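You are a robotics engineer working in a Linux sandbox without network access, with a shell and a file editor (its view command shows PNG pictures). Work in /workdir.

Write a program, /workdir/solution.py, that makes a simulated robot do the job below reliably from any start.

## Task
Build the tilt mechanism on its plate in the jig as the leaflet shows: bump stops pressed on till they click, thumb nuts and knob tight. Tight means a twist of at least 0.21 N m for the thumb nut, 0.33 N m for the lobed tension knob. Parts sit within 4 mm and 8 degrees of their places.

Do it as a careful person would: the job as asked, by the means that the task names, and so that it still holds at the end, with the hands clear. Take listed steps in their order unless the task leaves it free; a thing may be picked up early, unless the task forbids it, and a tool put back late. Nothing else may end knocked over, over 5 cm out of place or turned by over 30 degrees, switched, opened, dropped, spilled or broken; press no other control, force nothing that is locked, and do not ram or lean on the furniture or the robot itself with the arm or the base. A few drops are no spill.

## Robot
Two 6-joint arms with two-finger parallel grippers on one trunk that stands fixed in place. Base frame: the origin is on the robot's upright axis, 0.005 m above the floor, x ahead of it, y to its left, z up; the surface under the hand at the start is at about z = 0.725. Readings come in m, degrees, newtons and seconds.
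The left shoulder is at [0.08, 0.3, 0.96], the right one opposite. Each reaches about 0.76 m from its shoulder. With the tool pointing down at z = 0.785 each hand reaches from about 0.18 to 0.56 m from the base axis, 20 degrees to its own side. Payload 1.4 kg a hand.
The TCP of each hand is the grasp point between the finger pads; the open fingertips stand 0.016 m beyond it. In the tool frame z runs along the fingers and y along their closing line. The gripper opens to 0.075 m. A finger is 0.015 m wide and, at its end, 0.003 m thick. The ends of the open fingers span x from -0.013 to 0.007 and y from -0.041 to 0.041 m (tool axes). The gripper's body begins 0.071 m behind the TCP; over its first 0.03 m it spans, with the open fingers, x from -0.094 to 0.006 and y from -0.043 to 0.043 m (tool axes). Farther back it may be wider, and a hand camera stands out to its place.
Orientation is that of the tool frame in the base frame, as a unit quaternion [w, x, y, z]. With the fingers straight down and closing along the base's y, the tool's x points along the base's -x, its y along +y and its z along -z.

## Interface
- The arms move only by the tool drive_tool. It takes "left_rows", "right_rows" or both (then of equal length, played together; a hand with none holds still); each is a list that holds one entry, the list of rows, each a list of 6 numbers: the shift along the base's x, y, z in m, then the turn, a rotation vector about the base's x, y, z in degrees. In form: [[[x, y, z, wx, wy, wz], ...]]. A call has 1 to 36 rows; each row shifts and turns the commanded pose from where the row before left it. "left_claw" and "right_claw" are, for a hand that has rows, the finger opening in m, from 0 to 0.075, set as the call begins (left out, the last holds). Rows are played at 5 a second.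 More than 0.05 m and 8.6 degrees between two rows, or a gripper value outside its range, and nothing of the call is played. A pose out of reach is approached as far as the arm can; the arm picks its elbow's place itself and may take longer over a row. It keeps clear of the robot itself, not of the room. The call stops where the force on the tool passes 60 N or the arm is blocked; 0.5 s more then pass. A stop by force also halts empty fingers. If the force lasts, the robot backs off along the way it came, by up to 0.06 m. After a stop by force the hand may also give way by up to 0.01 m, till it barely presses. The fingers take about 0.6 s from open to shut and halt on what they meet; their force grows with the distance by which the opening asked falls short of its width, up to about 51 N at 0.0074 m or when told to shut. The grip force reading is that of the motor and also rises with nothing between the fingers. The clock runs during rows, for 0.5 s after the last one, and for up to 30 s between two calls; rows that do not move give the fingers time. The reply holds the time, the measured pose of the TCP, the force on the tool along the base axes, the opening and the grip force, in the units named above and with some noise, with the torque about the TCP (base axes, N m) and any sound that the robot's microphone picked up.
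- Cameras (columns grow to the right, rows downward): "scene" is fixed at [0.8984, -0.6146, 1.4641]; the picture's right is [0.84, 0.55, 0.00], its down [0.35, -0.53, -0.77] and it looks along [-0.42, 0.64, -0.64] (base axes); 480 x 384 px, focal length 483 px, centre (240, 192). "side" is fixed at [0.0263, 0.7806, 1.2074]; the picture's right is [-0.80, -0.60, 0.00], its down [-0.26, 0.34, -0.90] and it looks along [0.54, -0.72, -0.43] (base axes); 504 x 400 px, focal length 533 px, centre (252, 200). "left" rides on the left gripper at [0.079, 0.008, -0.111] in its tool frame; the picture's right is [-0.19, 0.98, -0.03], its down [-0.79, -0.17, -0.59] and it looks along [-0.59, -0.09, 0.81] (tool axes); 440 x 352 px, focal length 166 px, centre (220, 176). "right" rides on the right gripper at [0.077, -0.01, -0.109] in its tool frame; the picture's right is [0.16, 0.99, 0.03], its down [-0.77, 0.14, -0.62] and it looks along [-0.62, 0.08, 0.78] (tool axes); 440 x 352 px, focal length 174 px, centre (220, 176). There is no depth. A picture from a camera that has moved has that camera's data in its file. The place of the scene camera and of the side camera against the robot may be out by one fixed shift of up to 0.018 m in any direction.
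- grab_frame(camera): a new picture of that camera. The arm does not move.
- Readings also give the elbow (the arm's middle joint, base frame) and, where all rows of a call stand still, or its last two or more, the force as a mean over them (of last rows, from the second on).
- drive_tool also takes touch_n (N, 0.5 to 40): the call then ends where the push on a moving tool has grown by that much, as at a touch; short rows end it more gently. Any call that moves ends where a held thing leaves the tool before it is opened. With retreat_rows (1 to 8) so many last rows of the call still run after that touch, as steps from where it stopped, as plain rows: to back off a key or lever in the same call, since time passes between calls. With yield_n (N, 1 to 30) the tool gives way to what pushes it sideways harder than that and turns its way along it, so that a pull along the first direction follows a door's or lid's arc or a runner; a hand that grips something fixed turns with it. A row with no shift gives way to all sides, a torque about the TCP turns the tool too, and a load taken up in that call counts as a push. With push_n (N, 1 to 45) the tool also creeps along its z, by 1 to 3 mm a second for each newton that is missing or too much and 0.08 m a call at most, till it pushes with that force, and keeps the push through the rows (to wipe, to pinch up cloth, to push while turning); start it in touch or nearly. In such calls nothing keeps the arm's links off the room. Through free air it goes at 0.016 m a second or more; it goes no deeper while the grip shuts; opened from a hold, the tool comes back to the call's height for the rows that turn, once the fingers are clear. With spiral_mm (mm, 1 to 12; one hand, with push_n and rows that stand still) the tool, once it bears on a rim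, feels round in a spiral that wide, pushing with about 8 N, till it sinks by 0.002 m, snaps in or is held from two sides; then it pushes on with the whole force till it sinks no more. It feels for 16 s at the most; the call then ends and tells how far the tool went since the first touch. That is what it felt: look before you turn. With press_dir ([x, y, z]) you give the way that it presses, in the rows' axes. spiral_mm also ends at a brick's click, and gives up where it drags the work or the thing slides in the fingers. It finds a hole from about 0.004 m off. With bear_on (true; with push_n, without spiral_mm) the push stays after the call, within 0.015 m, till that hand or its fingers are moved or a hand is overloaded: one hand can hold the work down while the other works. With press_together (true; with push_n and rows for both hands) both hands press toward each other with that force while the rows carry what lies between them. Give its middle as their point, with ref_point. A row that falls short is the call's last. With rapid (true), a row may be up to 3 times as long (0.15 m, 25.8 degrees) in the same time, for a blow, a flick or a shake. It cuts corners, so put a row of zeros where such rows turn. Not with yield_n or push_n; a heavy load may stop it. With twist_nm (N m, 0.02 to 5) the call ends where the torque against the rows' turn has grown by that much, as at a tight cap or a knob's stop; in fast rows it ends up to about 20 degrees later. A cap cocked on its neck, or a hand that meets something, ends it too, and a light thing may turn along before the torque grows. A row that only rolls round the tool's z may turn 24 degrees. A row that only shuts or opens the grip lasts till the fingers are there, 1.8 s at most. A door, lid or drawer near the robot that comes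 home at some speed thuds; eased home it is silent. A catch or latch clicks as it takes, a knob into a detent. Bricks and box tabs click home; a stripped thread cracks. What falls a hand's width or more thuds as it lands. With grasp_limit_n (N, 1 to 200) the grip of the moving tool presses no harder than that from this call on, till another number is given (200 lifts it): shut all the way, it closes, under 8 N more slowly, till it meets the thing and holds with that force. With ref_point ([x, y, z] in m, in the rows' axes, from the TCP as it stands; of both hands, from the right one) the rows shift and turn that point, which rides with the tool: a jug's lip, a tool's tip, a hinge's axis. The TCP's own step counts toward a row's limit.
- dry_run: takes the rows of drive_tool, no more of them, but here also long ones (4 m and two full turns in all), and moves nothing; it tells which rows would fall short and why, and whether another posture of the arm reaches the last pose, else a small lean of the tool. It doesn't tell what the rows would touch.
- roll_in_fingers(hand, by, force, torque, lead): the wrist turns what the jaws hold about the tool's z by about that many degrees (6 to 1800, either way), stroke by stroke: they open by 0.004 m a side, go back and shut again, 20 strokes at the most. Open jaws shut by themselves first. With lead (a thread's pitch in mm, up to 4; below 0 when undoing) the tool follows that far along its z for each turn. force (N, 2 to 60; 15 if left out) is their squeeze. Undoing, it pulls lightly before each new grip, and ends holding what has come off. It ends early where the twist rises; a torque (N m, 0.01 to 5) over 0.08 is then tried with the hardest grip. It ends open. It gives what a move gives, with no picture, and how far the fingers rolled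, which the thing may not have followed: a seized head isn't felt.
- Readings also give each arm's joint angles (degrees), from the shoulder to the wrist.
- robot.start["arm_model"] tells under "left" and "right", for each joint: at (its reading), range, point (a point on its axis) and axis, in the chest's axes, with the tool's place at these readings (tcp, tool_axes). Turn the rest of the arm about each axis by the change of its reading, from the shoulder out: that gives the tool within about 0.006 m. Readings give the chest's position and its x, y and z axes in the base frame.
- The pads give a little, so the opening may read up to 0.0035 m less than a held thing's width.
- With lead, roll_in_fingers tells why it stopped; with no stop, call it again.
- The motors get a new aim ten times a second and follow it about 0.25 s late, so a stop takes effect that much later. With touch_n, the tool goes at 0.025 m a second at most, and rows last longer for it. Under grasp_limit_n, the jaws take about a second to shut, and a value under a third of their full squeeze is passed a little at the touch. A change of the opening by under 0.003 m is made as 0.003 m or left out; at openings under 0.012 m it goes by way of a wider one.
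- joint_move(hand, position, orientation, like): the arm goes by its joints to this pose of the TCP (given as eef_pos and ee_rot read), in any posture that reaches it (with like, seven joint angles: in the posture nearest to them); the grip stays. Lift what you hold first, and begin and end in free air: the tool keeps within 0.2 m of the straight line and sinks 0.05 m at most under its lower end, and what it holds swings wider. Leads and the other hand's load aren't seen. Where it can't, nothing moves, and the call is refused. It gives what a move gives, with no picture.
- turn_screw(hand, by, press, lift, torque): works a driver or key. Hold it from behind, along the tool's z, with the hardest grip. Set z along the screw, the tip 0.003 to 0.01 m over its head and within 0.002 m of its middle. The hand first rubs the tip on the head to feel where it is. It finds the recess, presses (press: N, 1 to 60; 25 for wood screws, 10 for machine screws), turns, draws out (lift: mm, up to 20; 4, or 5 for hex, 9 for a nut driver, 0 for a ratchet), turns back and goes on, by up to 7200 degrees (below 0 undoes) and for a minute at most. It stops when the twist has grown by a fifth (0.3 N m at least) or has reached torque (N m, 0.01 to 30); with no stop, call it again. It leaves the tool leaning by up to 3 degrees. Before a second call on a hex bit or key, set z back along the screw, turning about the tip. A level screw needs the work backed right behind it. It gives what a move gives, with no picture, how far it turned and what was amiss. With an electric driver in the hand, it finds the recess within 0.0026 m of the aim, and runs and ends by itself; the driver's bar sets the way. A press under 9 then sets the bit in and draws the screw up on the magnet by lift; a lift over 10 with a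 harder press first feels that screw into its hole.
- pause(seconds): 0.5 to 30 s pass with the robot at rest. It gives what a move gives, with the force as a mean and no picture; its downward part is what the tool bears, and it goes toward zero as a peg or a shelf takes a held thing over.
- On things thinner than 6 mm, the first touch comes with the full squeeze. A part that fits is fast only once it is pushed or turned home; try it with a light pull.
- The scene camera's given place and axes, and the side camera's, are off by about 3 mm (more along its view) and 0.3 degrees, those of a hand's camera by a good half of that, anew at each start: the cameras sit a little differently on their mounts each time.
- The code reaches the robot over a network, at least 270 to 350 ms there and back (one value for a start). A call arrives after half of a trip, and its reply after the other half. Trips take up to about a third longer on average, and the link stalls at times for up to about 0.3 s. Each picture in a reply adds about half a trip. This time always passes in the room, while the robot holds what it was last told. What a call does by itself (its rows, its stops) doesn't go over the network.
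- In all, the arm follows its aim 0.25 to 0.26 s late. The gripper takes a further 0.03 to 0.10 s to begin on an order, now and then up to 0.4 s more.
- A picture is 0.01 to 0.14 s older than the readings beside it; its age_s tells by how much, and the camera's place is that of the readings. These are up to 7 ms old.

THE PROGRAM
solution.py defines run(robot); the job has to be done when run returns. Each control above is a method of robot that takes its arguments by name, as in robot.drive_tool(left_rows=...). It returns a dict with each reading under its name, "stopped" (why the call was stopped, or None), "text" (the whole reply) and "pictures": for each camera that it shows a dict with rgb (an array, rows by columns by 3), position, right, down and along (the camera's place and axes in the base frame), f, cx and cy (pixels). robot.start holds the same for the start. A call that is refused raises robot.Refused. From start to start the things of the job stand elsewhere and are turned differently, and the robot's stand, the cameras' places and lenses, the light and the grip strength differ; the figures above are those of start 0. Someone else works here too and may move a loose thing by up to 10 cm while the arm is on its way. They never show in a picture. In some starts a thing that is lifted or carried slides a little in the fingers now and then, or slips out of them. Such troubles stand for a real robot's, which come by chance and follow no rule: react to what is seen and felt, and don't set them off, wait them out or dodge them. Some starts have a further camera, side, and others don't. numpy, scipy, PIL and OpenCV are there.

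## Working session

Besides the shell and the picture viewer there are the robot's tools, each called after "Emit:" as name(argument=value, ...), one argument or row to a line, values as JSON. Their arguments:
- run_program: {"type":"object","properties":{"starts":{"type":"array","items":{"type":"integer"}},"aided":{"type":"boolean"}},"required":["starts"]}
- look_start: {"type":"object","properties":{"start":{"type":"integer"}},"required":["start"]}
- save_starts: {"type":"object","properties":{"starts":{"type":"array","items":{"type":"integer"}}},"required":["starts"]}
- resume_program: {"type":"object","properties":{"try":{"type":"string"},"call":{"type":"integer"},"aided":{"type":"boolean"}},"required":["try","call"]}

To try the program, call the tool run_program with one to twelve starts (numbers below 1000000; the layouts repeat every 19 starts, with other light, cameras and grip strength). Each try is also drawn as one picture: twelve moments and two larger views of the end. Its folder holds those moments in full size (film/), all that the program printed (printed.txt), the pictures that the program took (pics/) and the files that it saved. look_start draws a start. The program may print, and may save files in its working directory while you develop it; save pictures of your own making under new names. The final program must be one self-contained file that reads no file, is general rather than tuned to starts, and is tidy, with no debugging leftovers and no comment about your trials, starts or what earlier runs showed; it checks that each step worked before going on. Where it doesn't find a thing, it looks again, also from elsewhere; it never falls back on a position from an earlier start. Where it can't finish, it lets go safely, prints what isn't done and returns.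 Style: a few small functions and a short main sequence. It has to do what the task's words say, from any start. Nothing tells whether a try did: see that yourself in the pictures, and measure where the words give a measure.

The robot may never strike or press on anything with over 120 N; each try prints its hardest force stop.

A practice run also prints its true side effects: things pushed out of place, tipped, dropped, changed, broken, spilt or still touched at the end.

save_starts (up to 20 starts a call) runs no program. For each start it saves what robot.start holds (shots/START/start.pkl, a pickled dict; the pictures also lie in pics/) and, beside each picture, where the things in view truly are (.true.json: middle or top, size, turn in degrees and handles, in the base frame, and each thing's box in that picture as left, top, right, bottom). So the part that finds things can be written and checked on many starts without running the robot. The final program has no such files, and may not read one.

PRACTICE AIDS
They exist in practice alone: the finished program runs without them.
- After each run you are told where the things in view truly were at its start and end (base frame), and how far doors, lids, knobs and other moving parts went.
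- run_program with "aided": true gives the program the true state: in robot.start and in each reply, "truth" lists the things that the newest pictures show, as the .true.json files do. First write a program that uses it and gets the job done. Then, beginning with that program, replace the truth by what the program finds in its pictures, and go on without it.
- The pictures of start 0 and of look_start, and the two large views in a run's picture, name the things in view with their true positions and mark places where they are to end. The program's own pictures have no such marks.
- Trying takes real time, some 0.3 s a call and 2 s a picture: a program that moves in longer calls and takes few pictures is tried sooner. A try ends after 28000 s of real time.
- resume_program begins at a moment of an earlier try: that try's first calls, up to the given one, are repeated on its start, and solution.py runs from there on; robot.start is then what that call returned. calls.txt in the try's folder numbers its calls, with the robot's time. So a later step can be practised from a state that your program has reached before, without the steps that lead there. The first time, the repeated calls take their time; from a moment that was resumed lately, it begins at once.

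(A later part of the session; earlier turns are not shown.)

Emit:
run_program(
  starts=[32,23,20,21,24,28,31,52,53,54],
)

```text
start 32: the program ran to its end; ended at 3521 s after 1464 calls; force stops 0; side effects: none; picture: runs/019_start32/film.png
truly, at the start (base frame, m): saddle bush middle [0.484, 0.063, 0.749], turned -3.0 degrees; saddle bush middle [0.435, 0.019, 0.749], turned 89.0 degrees; pivot pin middle [0.493, 0.195, 0.756], turned -89.0 degrees; height lever rod middle [0.557, 0.252, 0.756], turned -89.0 degrees; spacer sleeve middle [0.499, 0.092, 0.753], turned -164.0 degrees; spacer sleeve middle [0.425, -0.026, 0.753], turned 52.0 degrees; spacer sleeve middle [0.704, -0.069, 0.753], turned 116.0 degrees; spacer sleeve middle [0.727, -0.131, 0.733], turned -77.0 degrees; mechanism cover middle [0.553, -0.32, 0.764], turned 98.0 degrees; tension spring middle [0.624, 0.12, 0.757], turned -122.0 degrees; thrust disc middle [0.629, -0.313, 0.748], turned -112.0 degrees; bump stop middle [0.424, 0.092, 0.746], turned -162.0 degrees; bump stop middle [0.556, 0.077, 0.746], turned -146.0 degrees; thumb nut middle [0.632, -0.404, 0.744], turned -94.0 degrees; thumb nut middle [0.449, -0.293, 0.744], turned -124.0 degrees; thumb nut middle [0.475, -0.55, 0.733], turned -156.0 degrees
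truly, at the end (base frame, m): saddle bush middle [0.49, -0.078, 0.753], turned 91.0 degrees; saddle bush middle [0.548, -0.077, 0.753], turned 90.0 degrees; pivot pin middle [0.518, -0.078, 0.756], turned -89.0 degrees; height lever rod middle [0.565, -0.039, 0.758], turned -90.0 degrees; spacer sleeve middle [0.547, -0.158, 0.756], turned -14.0 degrees; spacer sleeve middle [0.493, -0.16, 0.756], turned 22.0 degrees; spacer sleeve middle [0.492, 0.003, 0.756], turned 134.0 degrees; spacer sleeve middle [0.545, 0.003, 0.756], turned 163.0 degrees; mechanism cover middle [0.519, -0.077, 0.785], turned -90.0 degrees; tension spring middle [0.52, -0.114, 0.794], turned 40.0 degrees; thrust disc middle [0.52, -0.112, 0.817], turned 9.0 degrees; bump stop middle [0.491, -0.113, 0.752], turned 67.0 degrees; bump stop middle [0.548, -0.112, 0.752], turned 29.0 degrees; thumb nut middle [0.547, -0.158, 0.781], turned -159.0 degrees; thumb nut middle [0.545, 0.003, 0.781], turned 115.0 degrees; thumb nut middle [0.493, -0.159, 0.781], turned 132.0 degrees

start 23: the program ran to its end; ended at 2680 s after 1058 calls; force stops 0; side effects: none; picture: runs/019_start23/film.png
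truly, at the start (base frame, m): saddle bush middle [0.427, 0.203, 0.752], turned 29.0 degrees; saddle bush middle [0.403, 0.155, 0.752], turned -93.0 degrees; pivot pin middle [0.47, 0.3, 0.76], turned -90.0 degrees; small spring middle [0.407, 0.086, 0.749], turned 146.0 degrees; height lever rod middle [0.536, 0.356, 0.76], turned -90.0 degrees; spacer sleeve middle [0.377, 0.238, 0.745], turned 29.0 degrees; spacer sleeve middle [0.531, 0.188, 0.756], turned -46.0 degrees; spacer sleeve middle [0.66, 0.184, 0.756], turned 113.0 degrees; spacer sleeve middle [0.621, -0.054, 0.756], turned 167.0 degrees; mechanism cover middle [0.494, -0.239, 0.768], turned 96.0 degrees; tension spring middle [0.646, 0.08, 0.761], turned -90.0 degrees; thrust disc middle [0.598, -0.219, 0.751], turned -90.0 degrees; bump stop middle [0.442, 0.152, 0.749], turned -159.0 degrees; bump stop middle [0.628, 0.268, 0.749], turned 101.0 degrees; thumb nut middle [0.399, -0.161, 0.748], turned 67.0 degrees; thumb nut middle [0.381, -0.027, 0.739], turned -135.0 degrees
truly, at the end (base frame, m): saddle bush middle [0.462, 0.015, 0.756], turned -93.0 degrees; saddle bush middle [0.52, 0.013, 0.756], turned -92.0 degrees; pivot pin middle [0.491, 0.013, 0.76], turned -92.0 degrees; height lever rod middle [0.542, 0.051, 0.762], turned -92.0 degrees; spacer sleeve middle [0.461, -0.068, 0.76], turned -167.0 degrees; spacer sleeve middle [0.466, 0.097, 0.76], turned -127.0 degrees; spacer sleeve middle [0.522, 0.095, 0.76], turned -69.0 degrees; spacer sleeve middle [0.516, -0.069, 0.76], turned 85.0 degrees; mechanism cover middle [0.49, 0.013, 0.789], turned -92.0 degrees; tension spring middle [0.489, -0.021, 0.798], turned 111.0 degrees; thrust disc middle [0.49, -0.021, 0.822], turned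 -93.0 degrees; bump stop middle [0.461, -0.02, 0.756], turned -26.0 degrees; bump stop middle [0.519, -0.023, 0.756], turned 3.0 degrees; thumb nut middle [0.522, 0.095, 0.785], turned -113.0 degrees; thumb nut middle [0.515, -0.069, 0.785], turned -32.0 degrees; thumb nut middle [0.467, 0.097, 0.785], turned -113.0 degrees

start 20: the program ran to its end; ended at 2706 s after 1083 calls; force stops 0; side effects: none; picture: runs/019_start20/film.png
truly, at the start (base frame, m): saddle bush middle [0.549, 0.166, 0.752], turned 137.0 degrees; saddle bush middle [0.423, 0.182, 0.752], turned -71.0 degrees; pivot pin middle [0.481, 0.292, 0.759], turned 94.0 degrees; small spring middle [0.567, 0.196, 0.749], turned -120.0 degrees; height lever rod middle [0.541, 0.35, 0.759], turned -86.0 degrees; spacer sleeve middle [0.492, 0.203, 0.756], turned -3.0 degrees; spacer sleeve middle [0.5, 0.159, 0.756], turned -175.0 degrees; spacer sleeve middle [0.692, 0.024, 0.756], turned -56.0 degrees; spacer sleeve middle [0.704, -0.084, 0.756], turned -104.0 degrees; mechanism cover middle [0.552, -0.248, 0.767], turned 92.0 degrees; tension spring middle [0.649, 0.051, 0.76], turned -95.0 degrees; thrust disc middle [0.635, -0.196, 0.751], turned -86.0 degrees; bump stop middle [0.647, 0.311, 0.749], turned -69.0 degrees; bump stop middle [0.54, 0.266, 0.749], turned -106.0 degrees; thumb nut middle [0.438, -0.177, 0.748], turned 10.0 degrees; thumb nut middle [0.46, -0.147, 0.748], turned 126.0 degrees
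truly, at the end (base frame, m): saddle bush middle [0.539, 0.017, 0.756], turned 89.0 degrees; saddle bush middle [0.483, 0.018, 0.756], turned -90.0 degrees; pivot pin middle [0.512, 0.017, 0.759], turned 90.0 degrees; small spring middle [0.512, 0.044, 0.752], turned -49.0 degrees; height lever rod middle [0.559, 0.055, 0.761], turned -91.0 degrees; spacer sleeve middle [0.539, 0.095, 0.759], turned 24.0 degrees; spacer sleeve middle [0.487, 0.097, 0.759], turned -29.0 degrees; spacer sleeve middle [0.536, -0.062, 0.759], turned -137.0 degrees; spacer sleeve middle [0.484, -0.061, 0.759], turned -115.0 degrees; mechanism cover middle [0.512, 0.018, 0.787], turned -91.0 degrees; tension spring middle [0.511, -0.017, 0.796], turned 123.0 degrees; thrust disc middle [0.511, -0.017, 0.818], turned -91.0 degrees; bump stop middle [0.483, -0.016, 0.755], turned -112.0 degrees; bump stop middle [0.539, -0.017, 0.755], turned 66.0 degrees; thumb nut middle [0.486, 0.097, 0.783], turned -21.0 degrees; thumb nut middle [0.539, 0.096, 0.783], turned -59.0 degrees

start 21: the program ran to its end; ended at 3220 s after 1396 calls; force stops 0; side effects: none; picture: runs/019_start21/film.png
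truly, at the start (base frame, m): saddle bush middle [0.415, -0.102, 0.761], turned -108.0 degrees; saddle bush middle [0.594, 0.381, 0.761], turned 106.0 degrees; pivot pin middle [0.441, 0.36, 0.769], turned 95.0 degrees; small spring middle [0.492, 0.25, 0.758], turned -90.0 degrees; height lever rod middle [0.503, 0.424, 0.769], turned -85.0 degrees; spacer sleeve middle [0.642, 0.345, 0.765], turned 101.0 degrees; spacer sleeve middle [0.436, 0.218, 0.765], turned -143.0 degrees; spacer sleeve middle [0.621, 0.255, 0.765], turned 67.0 degrees; spacer sleeve middle [0.639, 0.065, 0.765], turned -145.0 degrees; mechanism cover middle [0.527, -0.216, 0.777], turned 89.0 degrees; tension spring middle [0.645, 0.002, 0.77], turned -180.0 degrees; thrust disc middle [0.617, -0.153, 0.76], turned -85.0 degrees; bump stop middle [0.398, 0.038, 0.758], turned 106.0 degrees; bump stop middle [0.441, 0.271, 0.758], turned 28.0 degrees; thumb nut middle [0.625, -0.244, 0.757], turned -23.0 degrees; thumb nut middle [0.396, -0.154, 0.745], turned 55.0 degrees
truly, at the end (base frame, m): saddle bush middle [0.512, 0.079, 0.765], turned -83.0 degrees; saddle bush middle [0.453, 0.073, 0.765], turned -83.0 degrees; pivot pin middle [0.484, 0.076, 0.769], turned 97.0 degrees; small spring middle [0.479, 0.103, 0.762], turned -69.0 degrees; height lever rod middle [0.526, 0.121, 0.771], turned -83.0 degrees; spacer sleeve middle [0.5, 0.163, 0.769], turned -21.0 degrees; spacer sleeve middle [0.52, -0.003, 0.769], turned -153.0 degrees; spacer sleeve middle [0.445, 0.155, 0.769], turned 132.0 degrees; spacer sleeve middle [0.465, -0.01, 0.769], turned -146.0 degrees; mechanism cover middle [0.483, 0.076, 0.799], turned -83.0 degrees; tension spring middle [0.623, 0.005, 0.77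], turned -178.0 degrees; thrust disc middle [0.598, -0.15, 0.76], turned -84.0 degrees; bump stop middle [0.516, 0.044, 0.765], turned 148.0 degrees; bump stop middle [0.457, 0.037, 0.765], turned -105.0 degrees; thumb nut middle [0.445, 0.156, 0.794], turned -77.0 degrees; thumb nut middle [0.5, 0.162, 0.794], turned -14.0 degrees

start 24: the program ran to its end; ended at 3474 s after 1349 calls; force stops 0; side effects: none; picture: runs/019_start24/film.png
truly, at the start (base frame, m): saddle bush middle [0.606, 0.326, 0.753], turned 104.0 degrees; saddle bush middle [0.457, 0.221, 0.753], turned 92.0 degrees; pivot pin middle [0.448, 0.343, 0.76], turned -88.0 degrees; small spring middle [0.403, 0.26, 0.749], turned -111.0 degrees; height lever rod middle [0.513, 0.403, 0.76], turned -88.0 degrees; spacer sleeve middle [0.635, 0.316, 0.756], turned 75.0 degrees; spacer sleeve middle [0.366, 0.153, 0.745], turned 7.0 degrees; spacer sleeve middle [0.656, -0.004, 0.756], turned 110.0 degrees; spacer sleeve middle [0.566, -0.125, 0.756], turned -102.0 degrees; mechanism cover middle [0.497, -0.231, 0.768], turned 124.0 degrees; tension spring middle [0.651, -0.089, 0.761], turned -152.0 degrees; thrust disc middle [0.6, -0.18, 0.752], turned -88.0 degrees; bump stop middle [0.399, 0.214, 0.75], turned 174.0 degrees; bump stop middle [0.392, 0.178, 0.75], turned -128.0 degrees; thumb nut middle [0.387, 0.094, 0.748], turned 57.0 degrees; thumb nut middle [0.371, -0.166, 0.736], turned 86.0 degrees
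truly, at the end (base frame, m): saddle bush middle [0.45, 0.052, 0.757], turned 89.0 degrees; saddle bush middle [0.509, 0.052, 0.758], turned 89.0 degrees; pivot pin middle [0.477, 0.052, 0.761], turned -90.0 degrees; small spring middle [0.48, 0.08, 0.753], turned -47.0 degrees; height lever rod middle [0.531, 0.091, 0.763], turned -90.0 degrees; spacer sleeve middle [0.509, 0.135, 0.76], turned 16.0 degrees; spacer sleeve middle [0.453, 0.136, 0.76], turned 145.0 degrees; spacer sleeve middle [0.507, -0.033, 0.76], turned -101.0 degrees; spacer sleeve middle [0.451, -0.032, 0.76], turned -103.0 degrees; mechanism cover middle [0.48, 0.052, 0.79], turned -91.0 degrees; tension spring middle [0.48, 0.016, 0.799], turned 57.0 degrees; thrust disc middle [0.48, 0.015, 0.823], turned 42.0 degrees; bump stop middle [0.45, 0.016, 0.756], turned -45.0 degrees; bump stop middle [0.51, 0.015, 0.756], turned 88.0 degrees; thumb nut middle [0.509, 0.135, 0.786], turned -158.0 degrees; thumb nut middle [0.453, 0.136, 0.786], turned 128.0 degrees

start 28: the program ran to its end; ended at 3487 s after 1368 calls; force stops 0; side effects: none; picture: runs/019_start28/film.png
truly, at the start (base frame, m): saddle bush middle [0.396, -0.041, 0.746], turned -54.0 degrees; saddle bush middle [0.505, 0.116, 0.757], turned -83.0 degrees; pivot pin middle [0.468, 0.236, 0.764], turned -86.0 degrees; small spring middle [0.414, 0.147, 0.754], turned -17.0 degrees; height lever rod middle [0.526, 0.294, 0.764], turned -86.0 degrees; spacer sleeve middle [0.593, 0.25, 0.761], turned 2.0 degrees; spacer sleeve middle [0.647, 0.262, 0.761], turned 169.0 degrees; spacer sleeve middle [0.716, -0.08, 0.742], turned -77.0 degrees; spacer sleeve middle [0.659, 0.157, 0.761], turned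 -41.0 degrees; mechanism cover middle [0.528, -0.285, 0.772], turned 100.0 degrees; tension spring middle [0.68, -0.017, 0.765], turned -156.0 degrees; thrust disc middle [0.626, -0.245, 0.756], turned -86.0 degrees; bump stop middle [0.503, 0.158, 0.754], turned 159.0 degrees; bump stop middle [0.557, 0.243, 0.754], turned 123.0 degrees; thumb nut middle [0.389, 0.02, 0.742], turned -5.0 degrees; thumb nut middle [0.405, -0.172, 0.742], turned -144.0 degrees
truly, at the end (base frame, m): saddle bush middle [0.476, -0.033, 0.761], turned -89.0 degrees; saddle bush middle [0.532, -0.031, 0.762], turned -88.0 degrees; pivot pin middle [0.504, -0.032, 0.765], turned -89.0 degrees; small spring middle [0.504, -0.007, 0.758], turned 4.0 degrees; height lever rod middle [0.545, 0.006, 0.766], turned -89.0 degrees; spacer sleeve middle [0.476, 0.045, 0.764], turned 176.0 degrees; spacer sleeve middle [0.528, 0.046, 0.764], turned 106.0 degrees; spacer sleeve middle [0.531, -0.109, 0.764], turned -49.0 degrees; spacer sleeve middle [0.48, -0.11, 0.764], turned 80.0 degrees; mechanism cover middle [0.504, -0.032, 0.792], turned -89.0 degrees; tension spring middle [0.504, -0.065, 0.8], turned 133.0 degrees; thrust disc middle [0.505, -0.066, 0.823], turned 117.0 degrees; bump stop middle [0.533, -0.065, 0.76], turned -51.0 degrees; bump stop middle [0.477, -0.066, 0.76], turned -61.0 degrees; thumb nut middle [0.528, 0.046, 0.788], turned 132.0 degrees; thumb nut middle [0.476, 0.045, 0.788], turned -154.0 degrees

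start 31: the program ran to its end; ended at 841 s after 456 calls; force stops 0; side effects: tm plate was pushed out of place; picture: runs/019_start31/film.png
truly, at the start (base frame, m): saddle bush middle [0.481, 0.204, 0.748], turned 101.0 degrees; saddle bush middle [0.396, 0.12, 0.736], turned -146.0 degrees; pivot pin middle [0.462, 0.317, 0.755], turned -84.0 degrees; small spring middle [0.402, 0.213, 0.744], turned -131.0 degrees; height lever rod middle [0.518, 0.377, 0.755], turned -84.0 degrees; spacer sleeve middle [0.621, 0.313, 0.751], turned -128.0 degrees; spacer sleeve middle [0.672, 0.341, 0.74], turned -3.0 degrees; spacer sleeve middle [0.618, 0.152, 0.751], turned 89.0 degrees; spacer sleeve middle [0.615, 0.243, 0.751], turned 60.0 degrees; mechanism cover middle [0.566, -0.211, 0.762], turned -89.0 degrees; tension spring middle [0.665, 0.153, 0.756], turned 0.0 degrees; thrust disc middle [0.635, -0.158, 0.747], turned -84.0 degrees; bump stop middle [0.482, 0.274, 0.745], turned 124.0 degrees; bump stop middle [0.428, 0.192, 0.745], turned 68.0 degrees; thumb nut middle [0.402, -0.017, 0.732], turned 4.0 degrees; thumb nut middle [0.393, 0.05, 0.732], turned 53.0 degrees
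truly, at the end (base frame, m): saddle bush middle [0.479, 0.203, 0.748], turned 101.0 degrees; saddle bush middle [0.403, 0.384, 0.749], turned 12.0 degrees; pivot pin middle [0.46, 0.316, 0.755], turned -84.0 degrees; small spring middle [0.399, 0.212, 0.744], turned -131.0 degrees; height lever rod middle [0.516, 0.376, 0.755], turned -84.0 degrees; spacer sleeve middle [0.618, 0.311, 0.751], turned -128.0 degrees; spacer sleeve middle [0.672, 0.341, 0.74], turned -3.0 degrees; spacer sleeve middle [0.615, 0.15, 0.751], turned 89.0 degrees; spacer sleeve middle [0.613, 0.242, 0.751], turned 60.0 degrees; mechanism cover middle [0.563, -0.212, 0.762], turned -89.0 degrees; tension spring middle [0.662, 0.152, 0.756], turned 0.0 degrees; thrust disc middle [0.632, -0.16, 0.747], turned -84.0 degrees; bump stop middle [0.424, 0.168, 0.747], turned -142.0 degrees; bump stop middle [0.414, 0.255, 0.747], turned -177.0 degrees; thumb nut middle [0.469, -0.256, 0.743], turned 5.0 degrees; thumb nut middle [0.414, -0.181, 0.732], turned -46.0 degrees

start 52: the program ran to its end; ended at 4384 s after 1667 calls; force stops 0; side effects: none; picture: runs/019_start52/film.png
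truly, at the start (base frame, m): saddle bush middle [0.357, 0.035, 0.735], turned -44.0 degrees; saddle bush middle [0.48, 0.171, 0.746], turned -165.0 degrees; pivot pin middle [0.428, 0.254, 0.754], turned 96.0 degrees; small spring middle [0.629, 0.275, 0.743], turned -100.0 degrees; height lever rod middle [0.486, 0.316, 0.754], turned -84.0 degrees; spacer sleeve middle [0.526, 0.207, 0.75], turned 2.0 degrees; spacer sleeve middle [0.477, 0.126, 0.75], turned 151.0 degrees; spacer sleeve middle [0.616, -0.039, 0.75], turned -142.0 degrees; spacer sleeve middle [0.63, 0.153, 0.75], turned -5.0 degrees; mechanism cover middle [0.534, -0.262, 0.762], turned 94.0 degrees; tension spring middle [0.635, -0.134, 0.755], turned -50.0 degrees; thrust disc middle [0.609, -0.239, 0.746], turned -84.0 degrees; bump stop middle [0.348, 0.137, 0.734], turned -165.0 degrees; bump stop middle [0.421, 0.109, 0.744], turned -17.0 degrees; thumb nut middle [0.367, -0.075, 0.731], turned -103.0 degrees; thumb nut middle [0.393, -0.109, 0.742], turned 179.0 degrees
truly, at the end (base frame, m): saddle bush middle [0.25, 0.039, 0.73], turned -92.0 degrees; saddle bush middle [0.455, 0.168, 0.746], turned -162.0 degrees; pivot pin middle [0.399, 0.248, 0.754], turned 99.0 degrees; small spring middle [0.598, 0.28, 0.743], turned -97.0 degrees; height lever rod middle [0.453, 0.314, 0.754], turned -81.0 degrees; spacer sleeve middle [0.499, 0.207, 0.75], turned 5.0 degrees; spacer sleeve middle [0.454, 0.123, 0.75], turned 154.0 degrees; spacer sleeve middle [0.602, -0.034, 0.75], turned -139.0 degrees; spacer sleeve middle [0.606, 0.158, 0.75], turned -2.0 degrees; mechanism cover middle [0.532, -0.261, 0.762], turned 98.0 degrees; tension spring middle [0.626, -0.128, 0.755], turned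 -47.0 degrees; thrust disc middle [0.606, -0.234, 0.746], turned -81.0 degrees; bump stop middle [0.378, 0.169, 0.746], turned 173.0 degrees; bump stop middle [0.517, -0.051, 0.75], turned 176.0 degrees; thumb nut middle [0.393, -0.046, 0.742], turned -87.0 degrees; thumb nut middle [0.383, -0.116, 0.742], turned -178.0 degrees

start 53: the program ran to its end; ended at 2770 s after 1114 calls; force stops 0; side effects: none; picture: runs/019_start53/film.png
truly, at the start (base frame, m): saddle bush middle [0.616, 0.308, 0.743], turned -88.0 degrees; saddle bush middle [0.406, 0.189, 0.743], turned -101.0 degrees; pivot pin middle [0.455, 0.31, 0.75], turned 95.0 degrees; small spring middle [0.646, 0.339, 0.739], turned 148.0 degrees; height lever rod middle [0.515, 0.371, 0.75], turned -85.0 degrees; spacer sleeve middle [0.428, 0.267, 0.747], turned 47.0 degrees; spacer sleeve middle [0.562, 0.324, 0.747], turned 54.0 degrees; spacer sleeve middle [0.629, 0.207, 0.747], turned 16.0 degrees; spacer sleeve middle [0.64, 0.256, 0.747], turned -102.0 degrees; mechanism cover middle [0.539, -0.2, 0.758], turned -78.0 degrees; tension spring middle [0.647, -0.024, 0.751], turned -94.0 degrees; thrust disc middle [0.627, -0.186, 0.742], turned -85.0 degrees; bump stop middle [0.488, 0.211, 0.74], turned 134.0 degrees; bump stop middle [0.4, 0.152, 0.74], turned -64.0 degrees; thumb nut middle [0.439, -0.208, 0.738], turned 119.0 degrees; thumb nut middle [0.698, -0.263, 0.738], turned 165.0 degrees
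truly, at the end (base frame, m): saddle bush middle [0.492, 0.04, 0.747], turned 92.0 degrees; saddle bush middle [0.55, 0.043, 0.748], turned -89.0 degrees; pivot pin middle [0.519, 0.042, 0.751], turned 92.0 degrees; small spring middle [0.521, 0.069, 0.743], turned 89.0 degrees; height lever rod middle [0.569, 0.081, 0.752], turned -88.0 degrees; spacer sleeve middle [0.492, 0.121, 0.75], turned 117.0 degrees; spacer sleeve middle [0.546, 0.123, 0.75], turned -116.0 degrees; spacer sleeve middle [0.496, -0.04, 0.75], turned -38.0 degrees; spacer sleeve middle [0.55, -0.038, 0.75], turned -152.0 degrees; mechanism cover middle [0.521, 0.042, 0.779], turned -88.0 degrees; tension spring middle [0.522, 0.008, 0.788], turned 109.0 degrees; thrust disc middle [0.522, 0.007, 0.811], turned 123.0 degrees; bump stop middle [0.551, 0.008, 0.746], turned 111.0 degrees; bump stop middle [0.494, 0.006, 0.746], turned 152.0 degrees; thumb nut middle [0.546, 0.123, 0.775], turned 3.0 degrees; thumb nut middle [0.551, -0.038, 0.775], turned 126.0 degrees

start 54: the program ran to its end; ended at 2825 s after 1134 calls; force stops 0; side effects: none; picture: runs/019_start54/film.png
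truly, at the start (base frame, m): saddle bush middle [0.652, 0.227, 0.749], turned -58.0 degrees; saddle bush middle [0.373, -0.066, 0.733], turned -113.0 degrees; pivot pin middle [0.474, 0.178, 0.756], turned -90.0 degrees; small spring middle [0.553, 0.143, 0.745], turned 47.0 degrees; height lever rod middle [0.537, 0.233, 0.756], turned -90.0 degrees; spacer sleeve middle [0.615, 0.135, 0.752], turned -15.0 degrees; spacer sleeve middle [0.405, 0.043, 0.752], turned -89.0 degrees; spacer sleeve middle [0.675, -0.196, 0.752], turned 38.0 degrees; spacer sleeve middle [0.703, -0.099, 0.733], turned -22.0 degrees; mechanism cover middle [0.523, -0.338, 0.764], turned 97.0 degrees; tension spring middle [0.659, -0.239, 0.757], turned 142.0 degrees; thrust disc middle [0.596, -0.32, 0.748], turned -90.0 degrees; bump stop middle [0.442, 0.064, 0.746], turned 148.0 degrees; bump stop middle [0.452, 0.133, 0.746], turned 99.0 degrees; thumb nut middle [0.385, -0.235, 0.733], turned 45.0 degrees; thumb nut middle [0.404, -0.292, 0.744], turned 157.0 degrees
truly, at the end (base frame, m): saddle bush middle [0.46, -0.091, 0.752], turned -89.0 degrees; saddle bush middle [0.516, -0.09, 0.752], turned 91.0 degrees; pivot pin middle [0.488, -0.09, 0.756], turned -89.0 degrees; height lever rod middle [0.535, -0.052, 0.758], turned -90.0 degrees; spacer sleeve middle [0.461, -0.011, 0.756], turned 43.0 degrees; spacer sleeve middle [0.516, -0.168, 0.756], turned -58.0 degrees; spacer sleeve middle [0.463, -0.169, 0.756], turned 36.0 degrees; spacer sleeve middle [0.514, -0.011, 0.756], turned 174.0 degrees; mechanism cover middle [0.488, -0.09, 0.784], turned -89.0 degrees; tension spring middle [0.488, -0.125, 0.793], turned -9.0 degrees; thrust disc middle [0.489, -0.124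, 0.815], turned 107.0 degrees; bump stop middle [0.46, -0.124, 0.752], turned 29.0 degrees; bump stop middle [0.517, -0.124, 0.752], turned -96.0 degrees; thumb nut middle [0.514, -0.011, 0.78], turned 85.0 degrees; thumb nut middle [0.461, -0.011, 0.78], turned 173.0 degrees; thumb nut middle [0.515, -0.169, 0.78], turned -9.0 degrees
```

```bash
cd /workdir; dev/sm 019 2>&1 | cut -c1-220 | head -150
```

```text
019_start20 S survey@54 a a a a a S pulled@220 s0@242 s1@263 s2@286 a s3@327 s4@349 s5@370 a s6@410 s7@434 s8@467 s9@491 s10@513 s11@543 s12@622 s13@695 s14@783 s15@930 s16@957 s17@980 s18@1063 | cpu 122 rss 318 | 1083  

019_start21 S survey@54 a a a a S pulled@216 s0@237 s1@260 s2@285 s3@320 s4@340 s5@363 s6@385 s7@411 s8@435 s9@459 s10@484 s11@515 a s12@620 [749 thumb nut does not go on] [845 thumb nut does not get tight] [848 thumb nu

019_start23 S survey@57 a a a a a S pulled@223 s0@244 s1@277 s2@298 a s3@336 s4@357 s5@378 a s6@418 s7@443 s8@467 s9@490 s10@515 s11@544 s12@615 s13@683 s14@771 s15@901 s16@928 s17@953 s18@1037 | cpu 111 rss 321 | 1058  

019_start24 S survey@57 a a a a S pulled@199 s0@222 s1@246 s2@269 a s3@312 s4@336 s5@360 s6@382 s7@406 s8@439 s9@461 s10@485 [540 cover does not find its studs] [620 mechanism cover does not go on] [628 mechanism cover l

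019_start28 S survey@54 a a a a a a [166 spacer sleeve lies otherwise than thought] S pulled@245 [336 bump stop does not go on] s0@377 s1@401 s2@422 s3@444 s4@467 s5@491 s6@512 s7@537 [540 spacer sleeve lies otherwise th

019_start31 S survey@54 a a a [116 saddle bush is not between the fingers] [119 saddle bush lies otherwise than thought] [121 bump stop is not where it was] S a a a S [426 jig is not to be found] | cpu 30 rss 306 |  456 

019_start32 S survey@65 S a a a a S pulled@301 s0@323 s1@346 s2@370 a [392 saddle bush is not where it was] S s3@477 s4@502 s5@535 s6@555 s7@584 a s8@633 s9@655 a s10@701 s11@731 s12@813 a SLIP@824 [824 right hand did no

019_start52 S survey@54 a a [102 saddle bush is not between the fingers] [105 saddle bush lies otherwise than thought] [107 saddle bush lies otherwise than thought] S a S pulled@257 s0@279 [364 bump stop does not go on] 

019_start53 S survey@54 a a S pulled@179 s0@202 s1@227 s2@248 a s3@291 s4@314 s5@340 s6@362 s7@386 s8@410 s9@433 s10@457 s11@486 a s12@578 s13@760 s14@842 s15@956 s16@982 s17@1006 s18@1084 | cpu 113 rss 311 | 1114  2770 

019_start54 S survey@56 a a a a a a a [183 spacer sleeve lies otherwise than thought] a S pulled@277 s0@298 s1@319 s2@341 a s3@381 s4@404 s5@428 s6@449 s7@473 s8@494 s9@517 s10@540 s11@573 s12@649 s13@778 s14@869 s15@990
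```

```bash
cd /workdir; wc -l src/*.py; cat solution.py
```

```text
  168 src/a_geometry.py
  100 src/b_belief.py
  172 src/c_view.py
   97 src/d_shape.py
  188 src/e_parts.py
  199 src/f_hand.py
  246 src/g_plan.py
  177 src/h_find.py
  146 src/i_bench.py
  149 src/j_work.py
  172 src/k_fit.py
  109 src/l_job.py
 1923 total
import sys;sys.path.insert(0,'/workdir/dev')
from exp import *
def run(robot):
    B=begin(robot);limit(11000)
    try:
        try:
            B.survey();checkpoint(B,'survey')
            draw_jig_near(B)
            B.survey();checkpoint(B,'pulled')
            for seat in SEATS: fit(B,seat)
        except Failed: say(traceback.format_exc())
        return_jig(B);B.clear_hands()
    except BaseException: say(traceback.format_exc())
```

```bash
cd /workdir; dev/sm 019 21 24 28 31 32 52 54 2>&1 | sed 's/s[0-9]@[0-9]* //g' | cut -c1-1500
```

```text
019_start21 S survey@54 a a a a S pulled@216 s10@484 s11@515 a s12@620 [749 thumb nut does not go on] [845 thumb nut does not get tight] [848 thumb nut lies otherwise than thought] NONE [851 thumb nut lies otherwise than thought] NONE [854 thumb nut is not where it was] S a s13@1009 s14@1099 S S S S S [1377 thumb nut could not be fitted] | cpu 123 rss 308 | 1396  3220 l cross 14r [-162.5  372.3  189.5] err [ 0.5 -0.3 -0.7  0.  -0.1 -0.3] F [6. 1. 0.] gap 7 

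019_start24 S survey@57 a a a a S pulled@199 a s10@485 [540 cover does not find its studs] [620 mechanism cover does not go on] [628 mechanism cover lies otherwise than thought] S S s11@764 s12@839 s13@915 s14@1015 s15@1150 s16@1177 s17@1205 [1207 tension knob lies otherwise than thought] [1210 tension knob lies otherwise than thought] a [1231 tension knob lies otherwise than thought] [1234 tension knob lies otherwise than thought] a s18@1333 | cpu 208 rss 323 | 1349  3474 l cross 14r [-207.1  380.8  187.4] err [ 4.2 -2.1 -2.2  0.  -0.4 -0.3] F [2. 2. 0.] gap 7 

019_start28 S survey@54 a a a a a a [166 spacer sleeve lies otherwise than thought] S pulled@245 [336 bump stop does not go on] [540 spacer sleeve lies otherwise than thought] a [562 spacer sleeve lies otherwise than thought] [564 spacer sleeve is not where it was] S a s10@713 s11@742 s12@832 s13@926 s14@1042 s15@1226 s16@1251 s17@1275 s18@1349 | cpu 156 rss 335 | 1368  3487 l cross 17r [-249.6  515.3  204.9] err [ 2.8 -1.9  0.6 -0.3 -0.1 -0.3] F [ 1. -0. -0.] ga 

019_start31 S survey@54 a a a [116 saddle bush is not between the fingers] [119 saddle bush lies otherwise than thought] [121 bump stop is not where it was] S a a a S [426 jig is not to be found] | cpu 30 rss 306 |  456   841 l cross 17r [-239.1  433.6  205.4] err [ 1.1 -1.4  1.2  0.  -0.5 -0.2] F [3. 2. 0.] gap 4 

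019_start32 S survey@65 S a a a a S pulled@301 a [392 saddle bush is not where it was] S a a s10@701 s11@731 s12@813 a SLIP@824 [824 right hand did not get through] S a [905 thumb nut lies otherwise than thought] s13@985 s14@1081 s15@1211 s16@1240 s17@1265 NONE S a a s18@1442 | cpu 208 rss 344 | 1464  3521 l cross 21r [-270.   527.   197.5] err [-5.7 -6.2  1.1 -0.5 -0.4 -0.1] F [6. 2. 2.] gap 7 

019_start52 S survey@54 a a [102 saddle bush is not between the fingers] [105 saddle bush lies otherwise than thought] [107 saddle bush lies otherwise than thought] S a S pulled@257 [364 bump stop does not go on] [455 bump stop does not go on] [547 bump stop does not go on] [634 bump stop does not go on] [726 bump stop does not go on] [815 bump stop does not go on] [904 bump stop does not go on] [990 bump stop does not go on] [1079 bump stop does not go on] [1169 bump stop does not go on] [1257 bump stop does not go on] [1352 bump stop does not go on] [1360 bump stop lies otherwise than thought] [1447 bump stop does not go on] [1538 bump stop does not go on] [1628 bump stop does not go on] [1635 bump stop could not be fitted] | cpu 105 rss 311 | 1667  4384 r cross 16r [-301.2 -379.6  194.2] err [ 0.6 -2.2 -2.1 -0.1 -0.2 -0.2] F [ 4. -2.  1.] ga 

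019_start54 S survey@56 a a a a a a a [183 spacer sleeve lies otherwise than thought] a S pulled@277 a s10@540 s11@573 s12@649 s13@778 s14@869 s15@990 s16@1015 s17@1042 s18@1114 | cpu 130 rss 322 | 1134  2825 r cross 27r [-235.5 -350.9  199.8] err [ 1.7  0.2 -1.9 -0.2 -0.   0.5] F [ 3. -1.  0.] ga 
```

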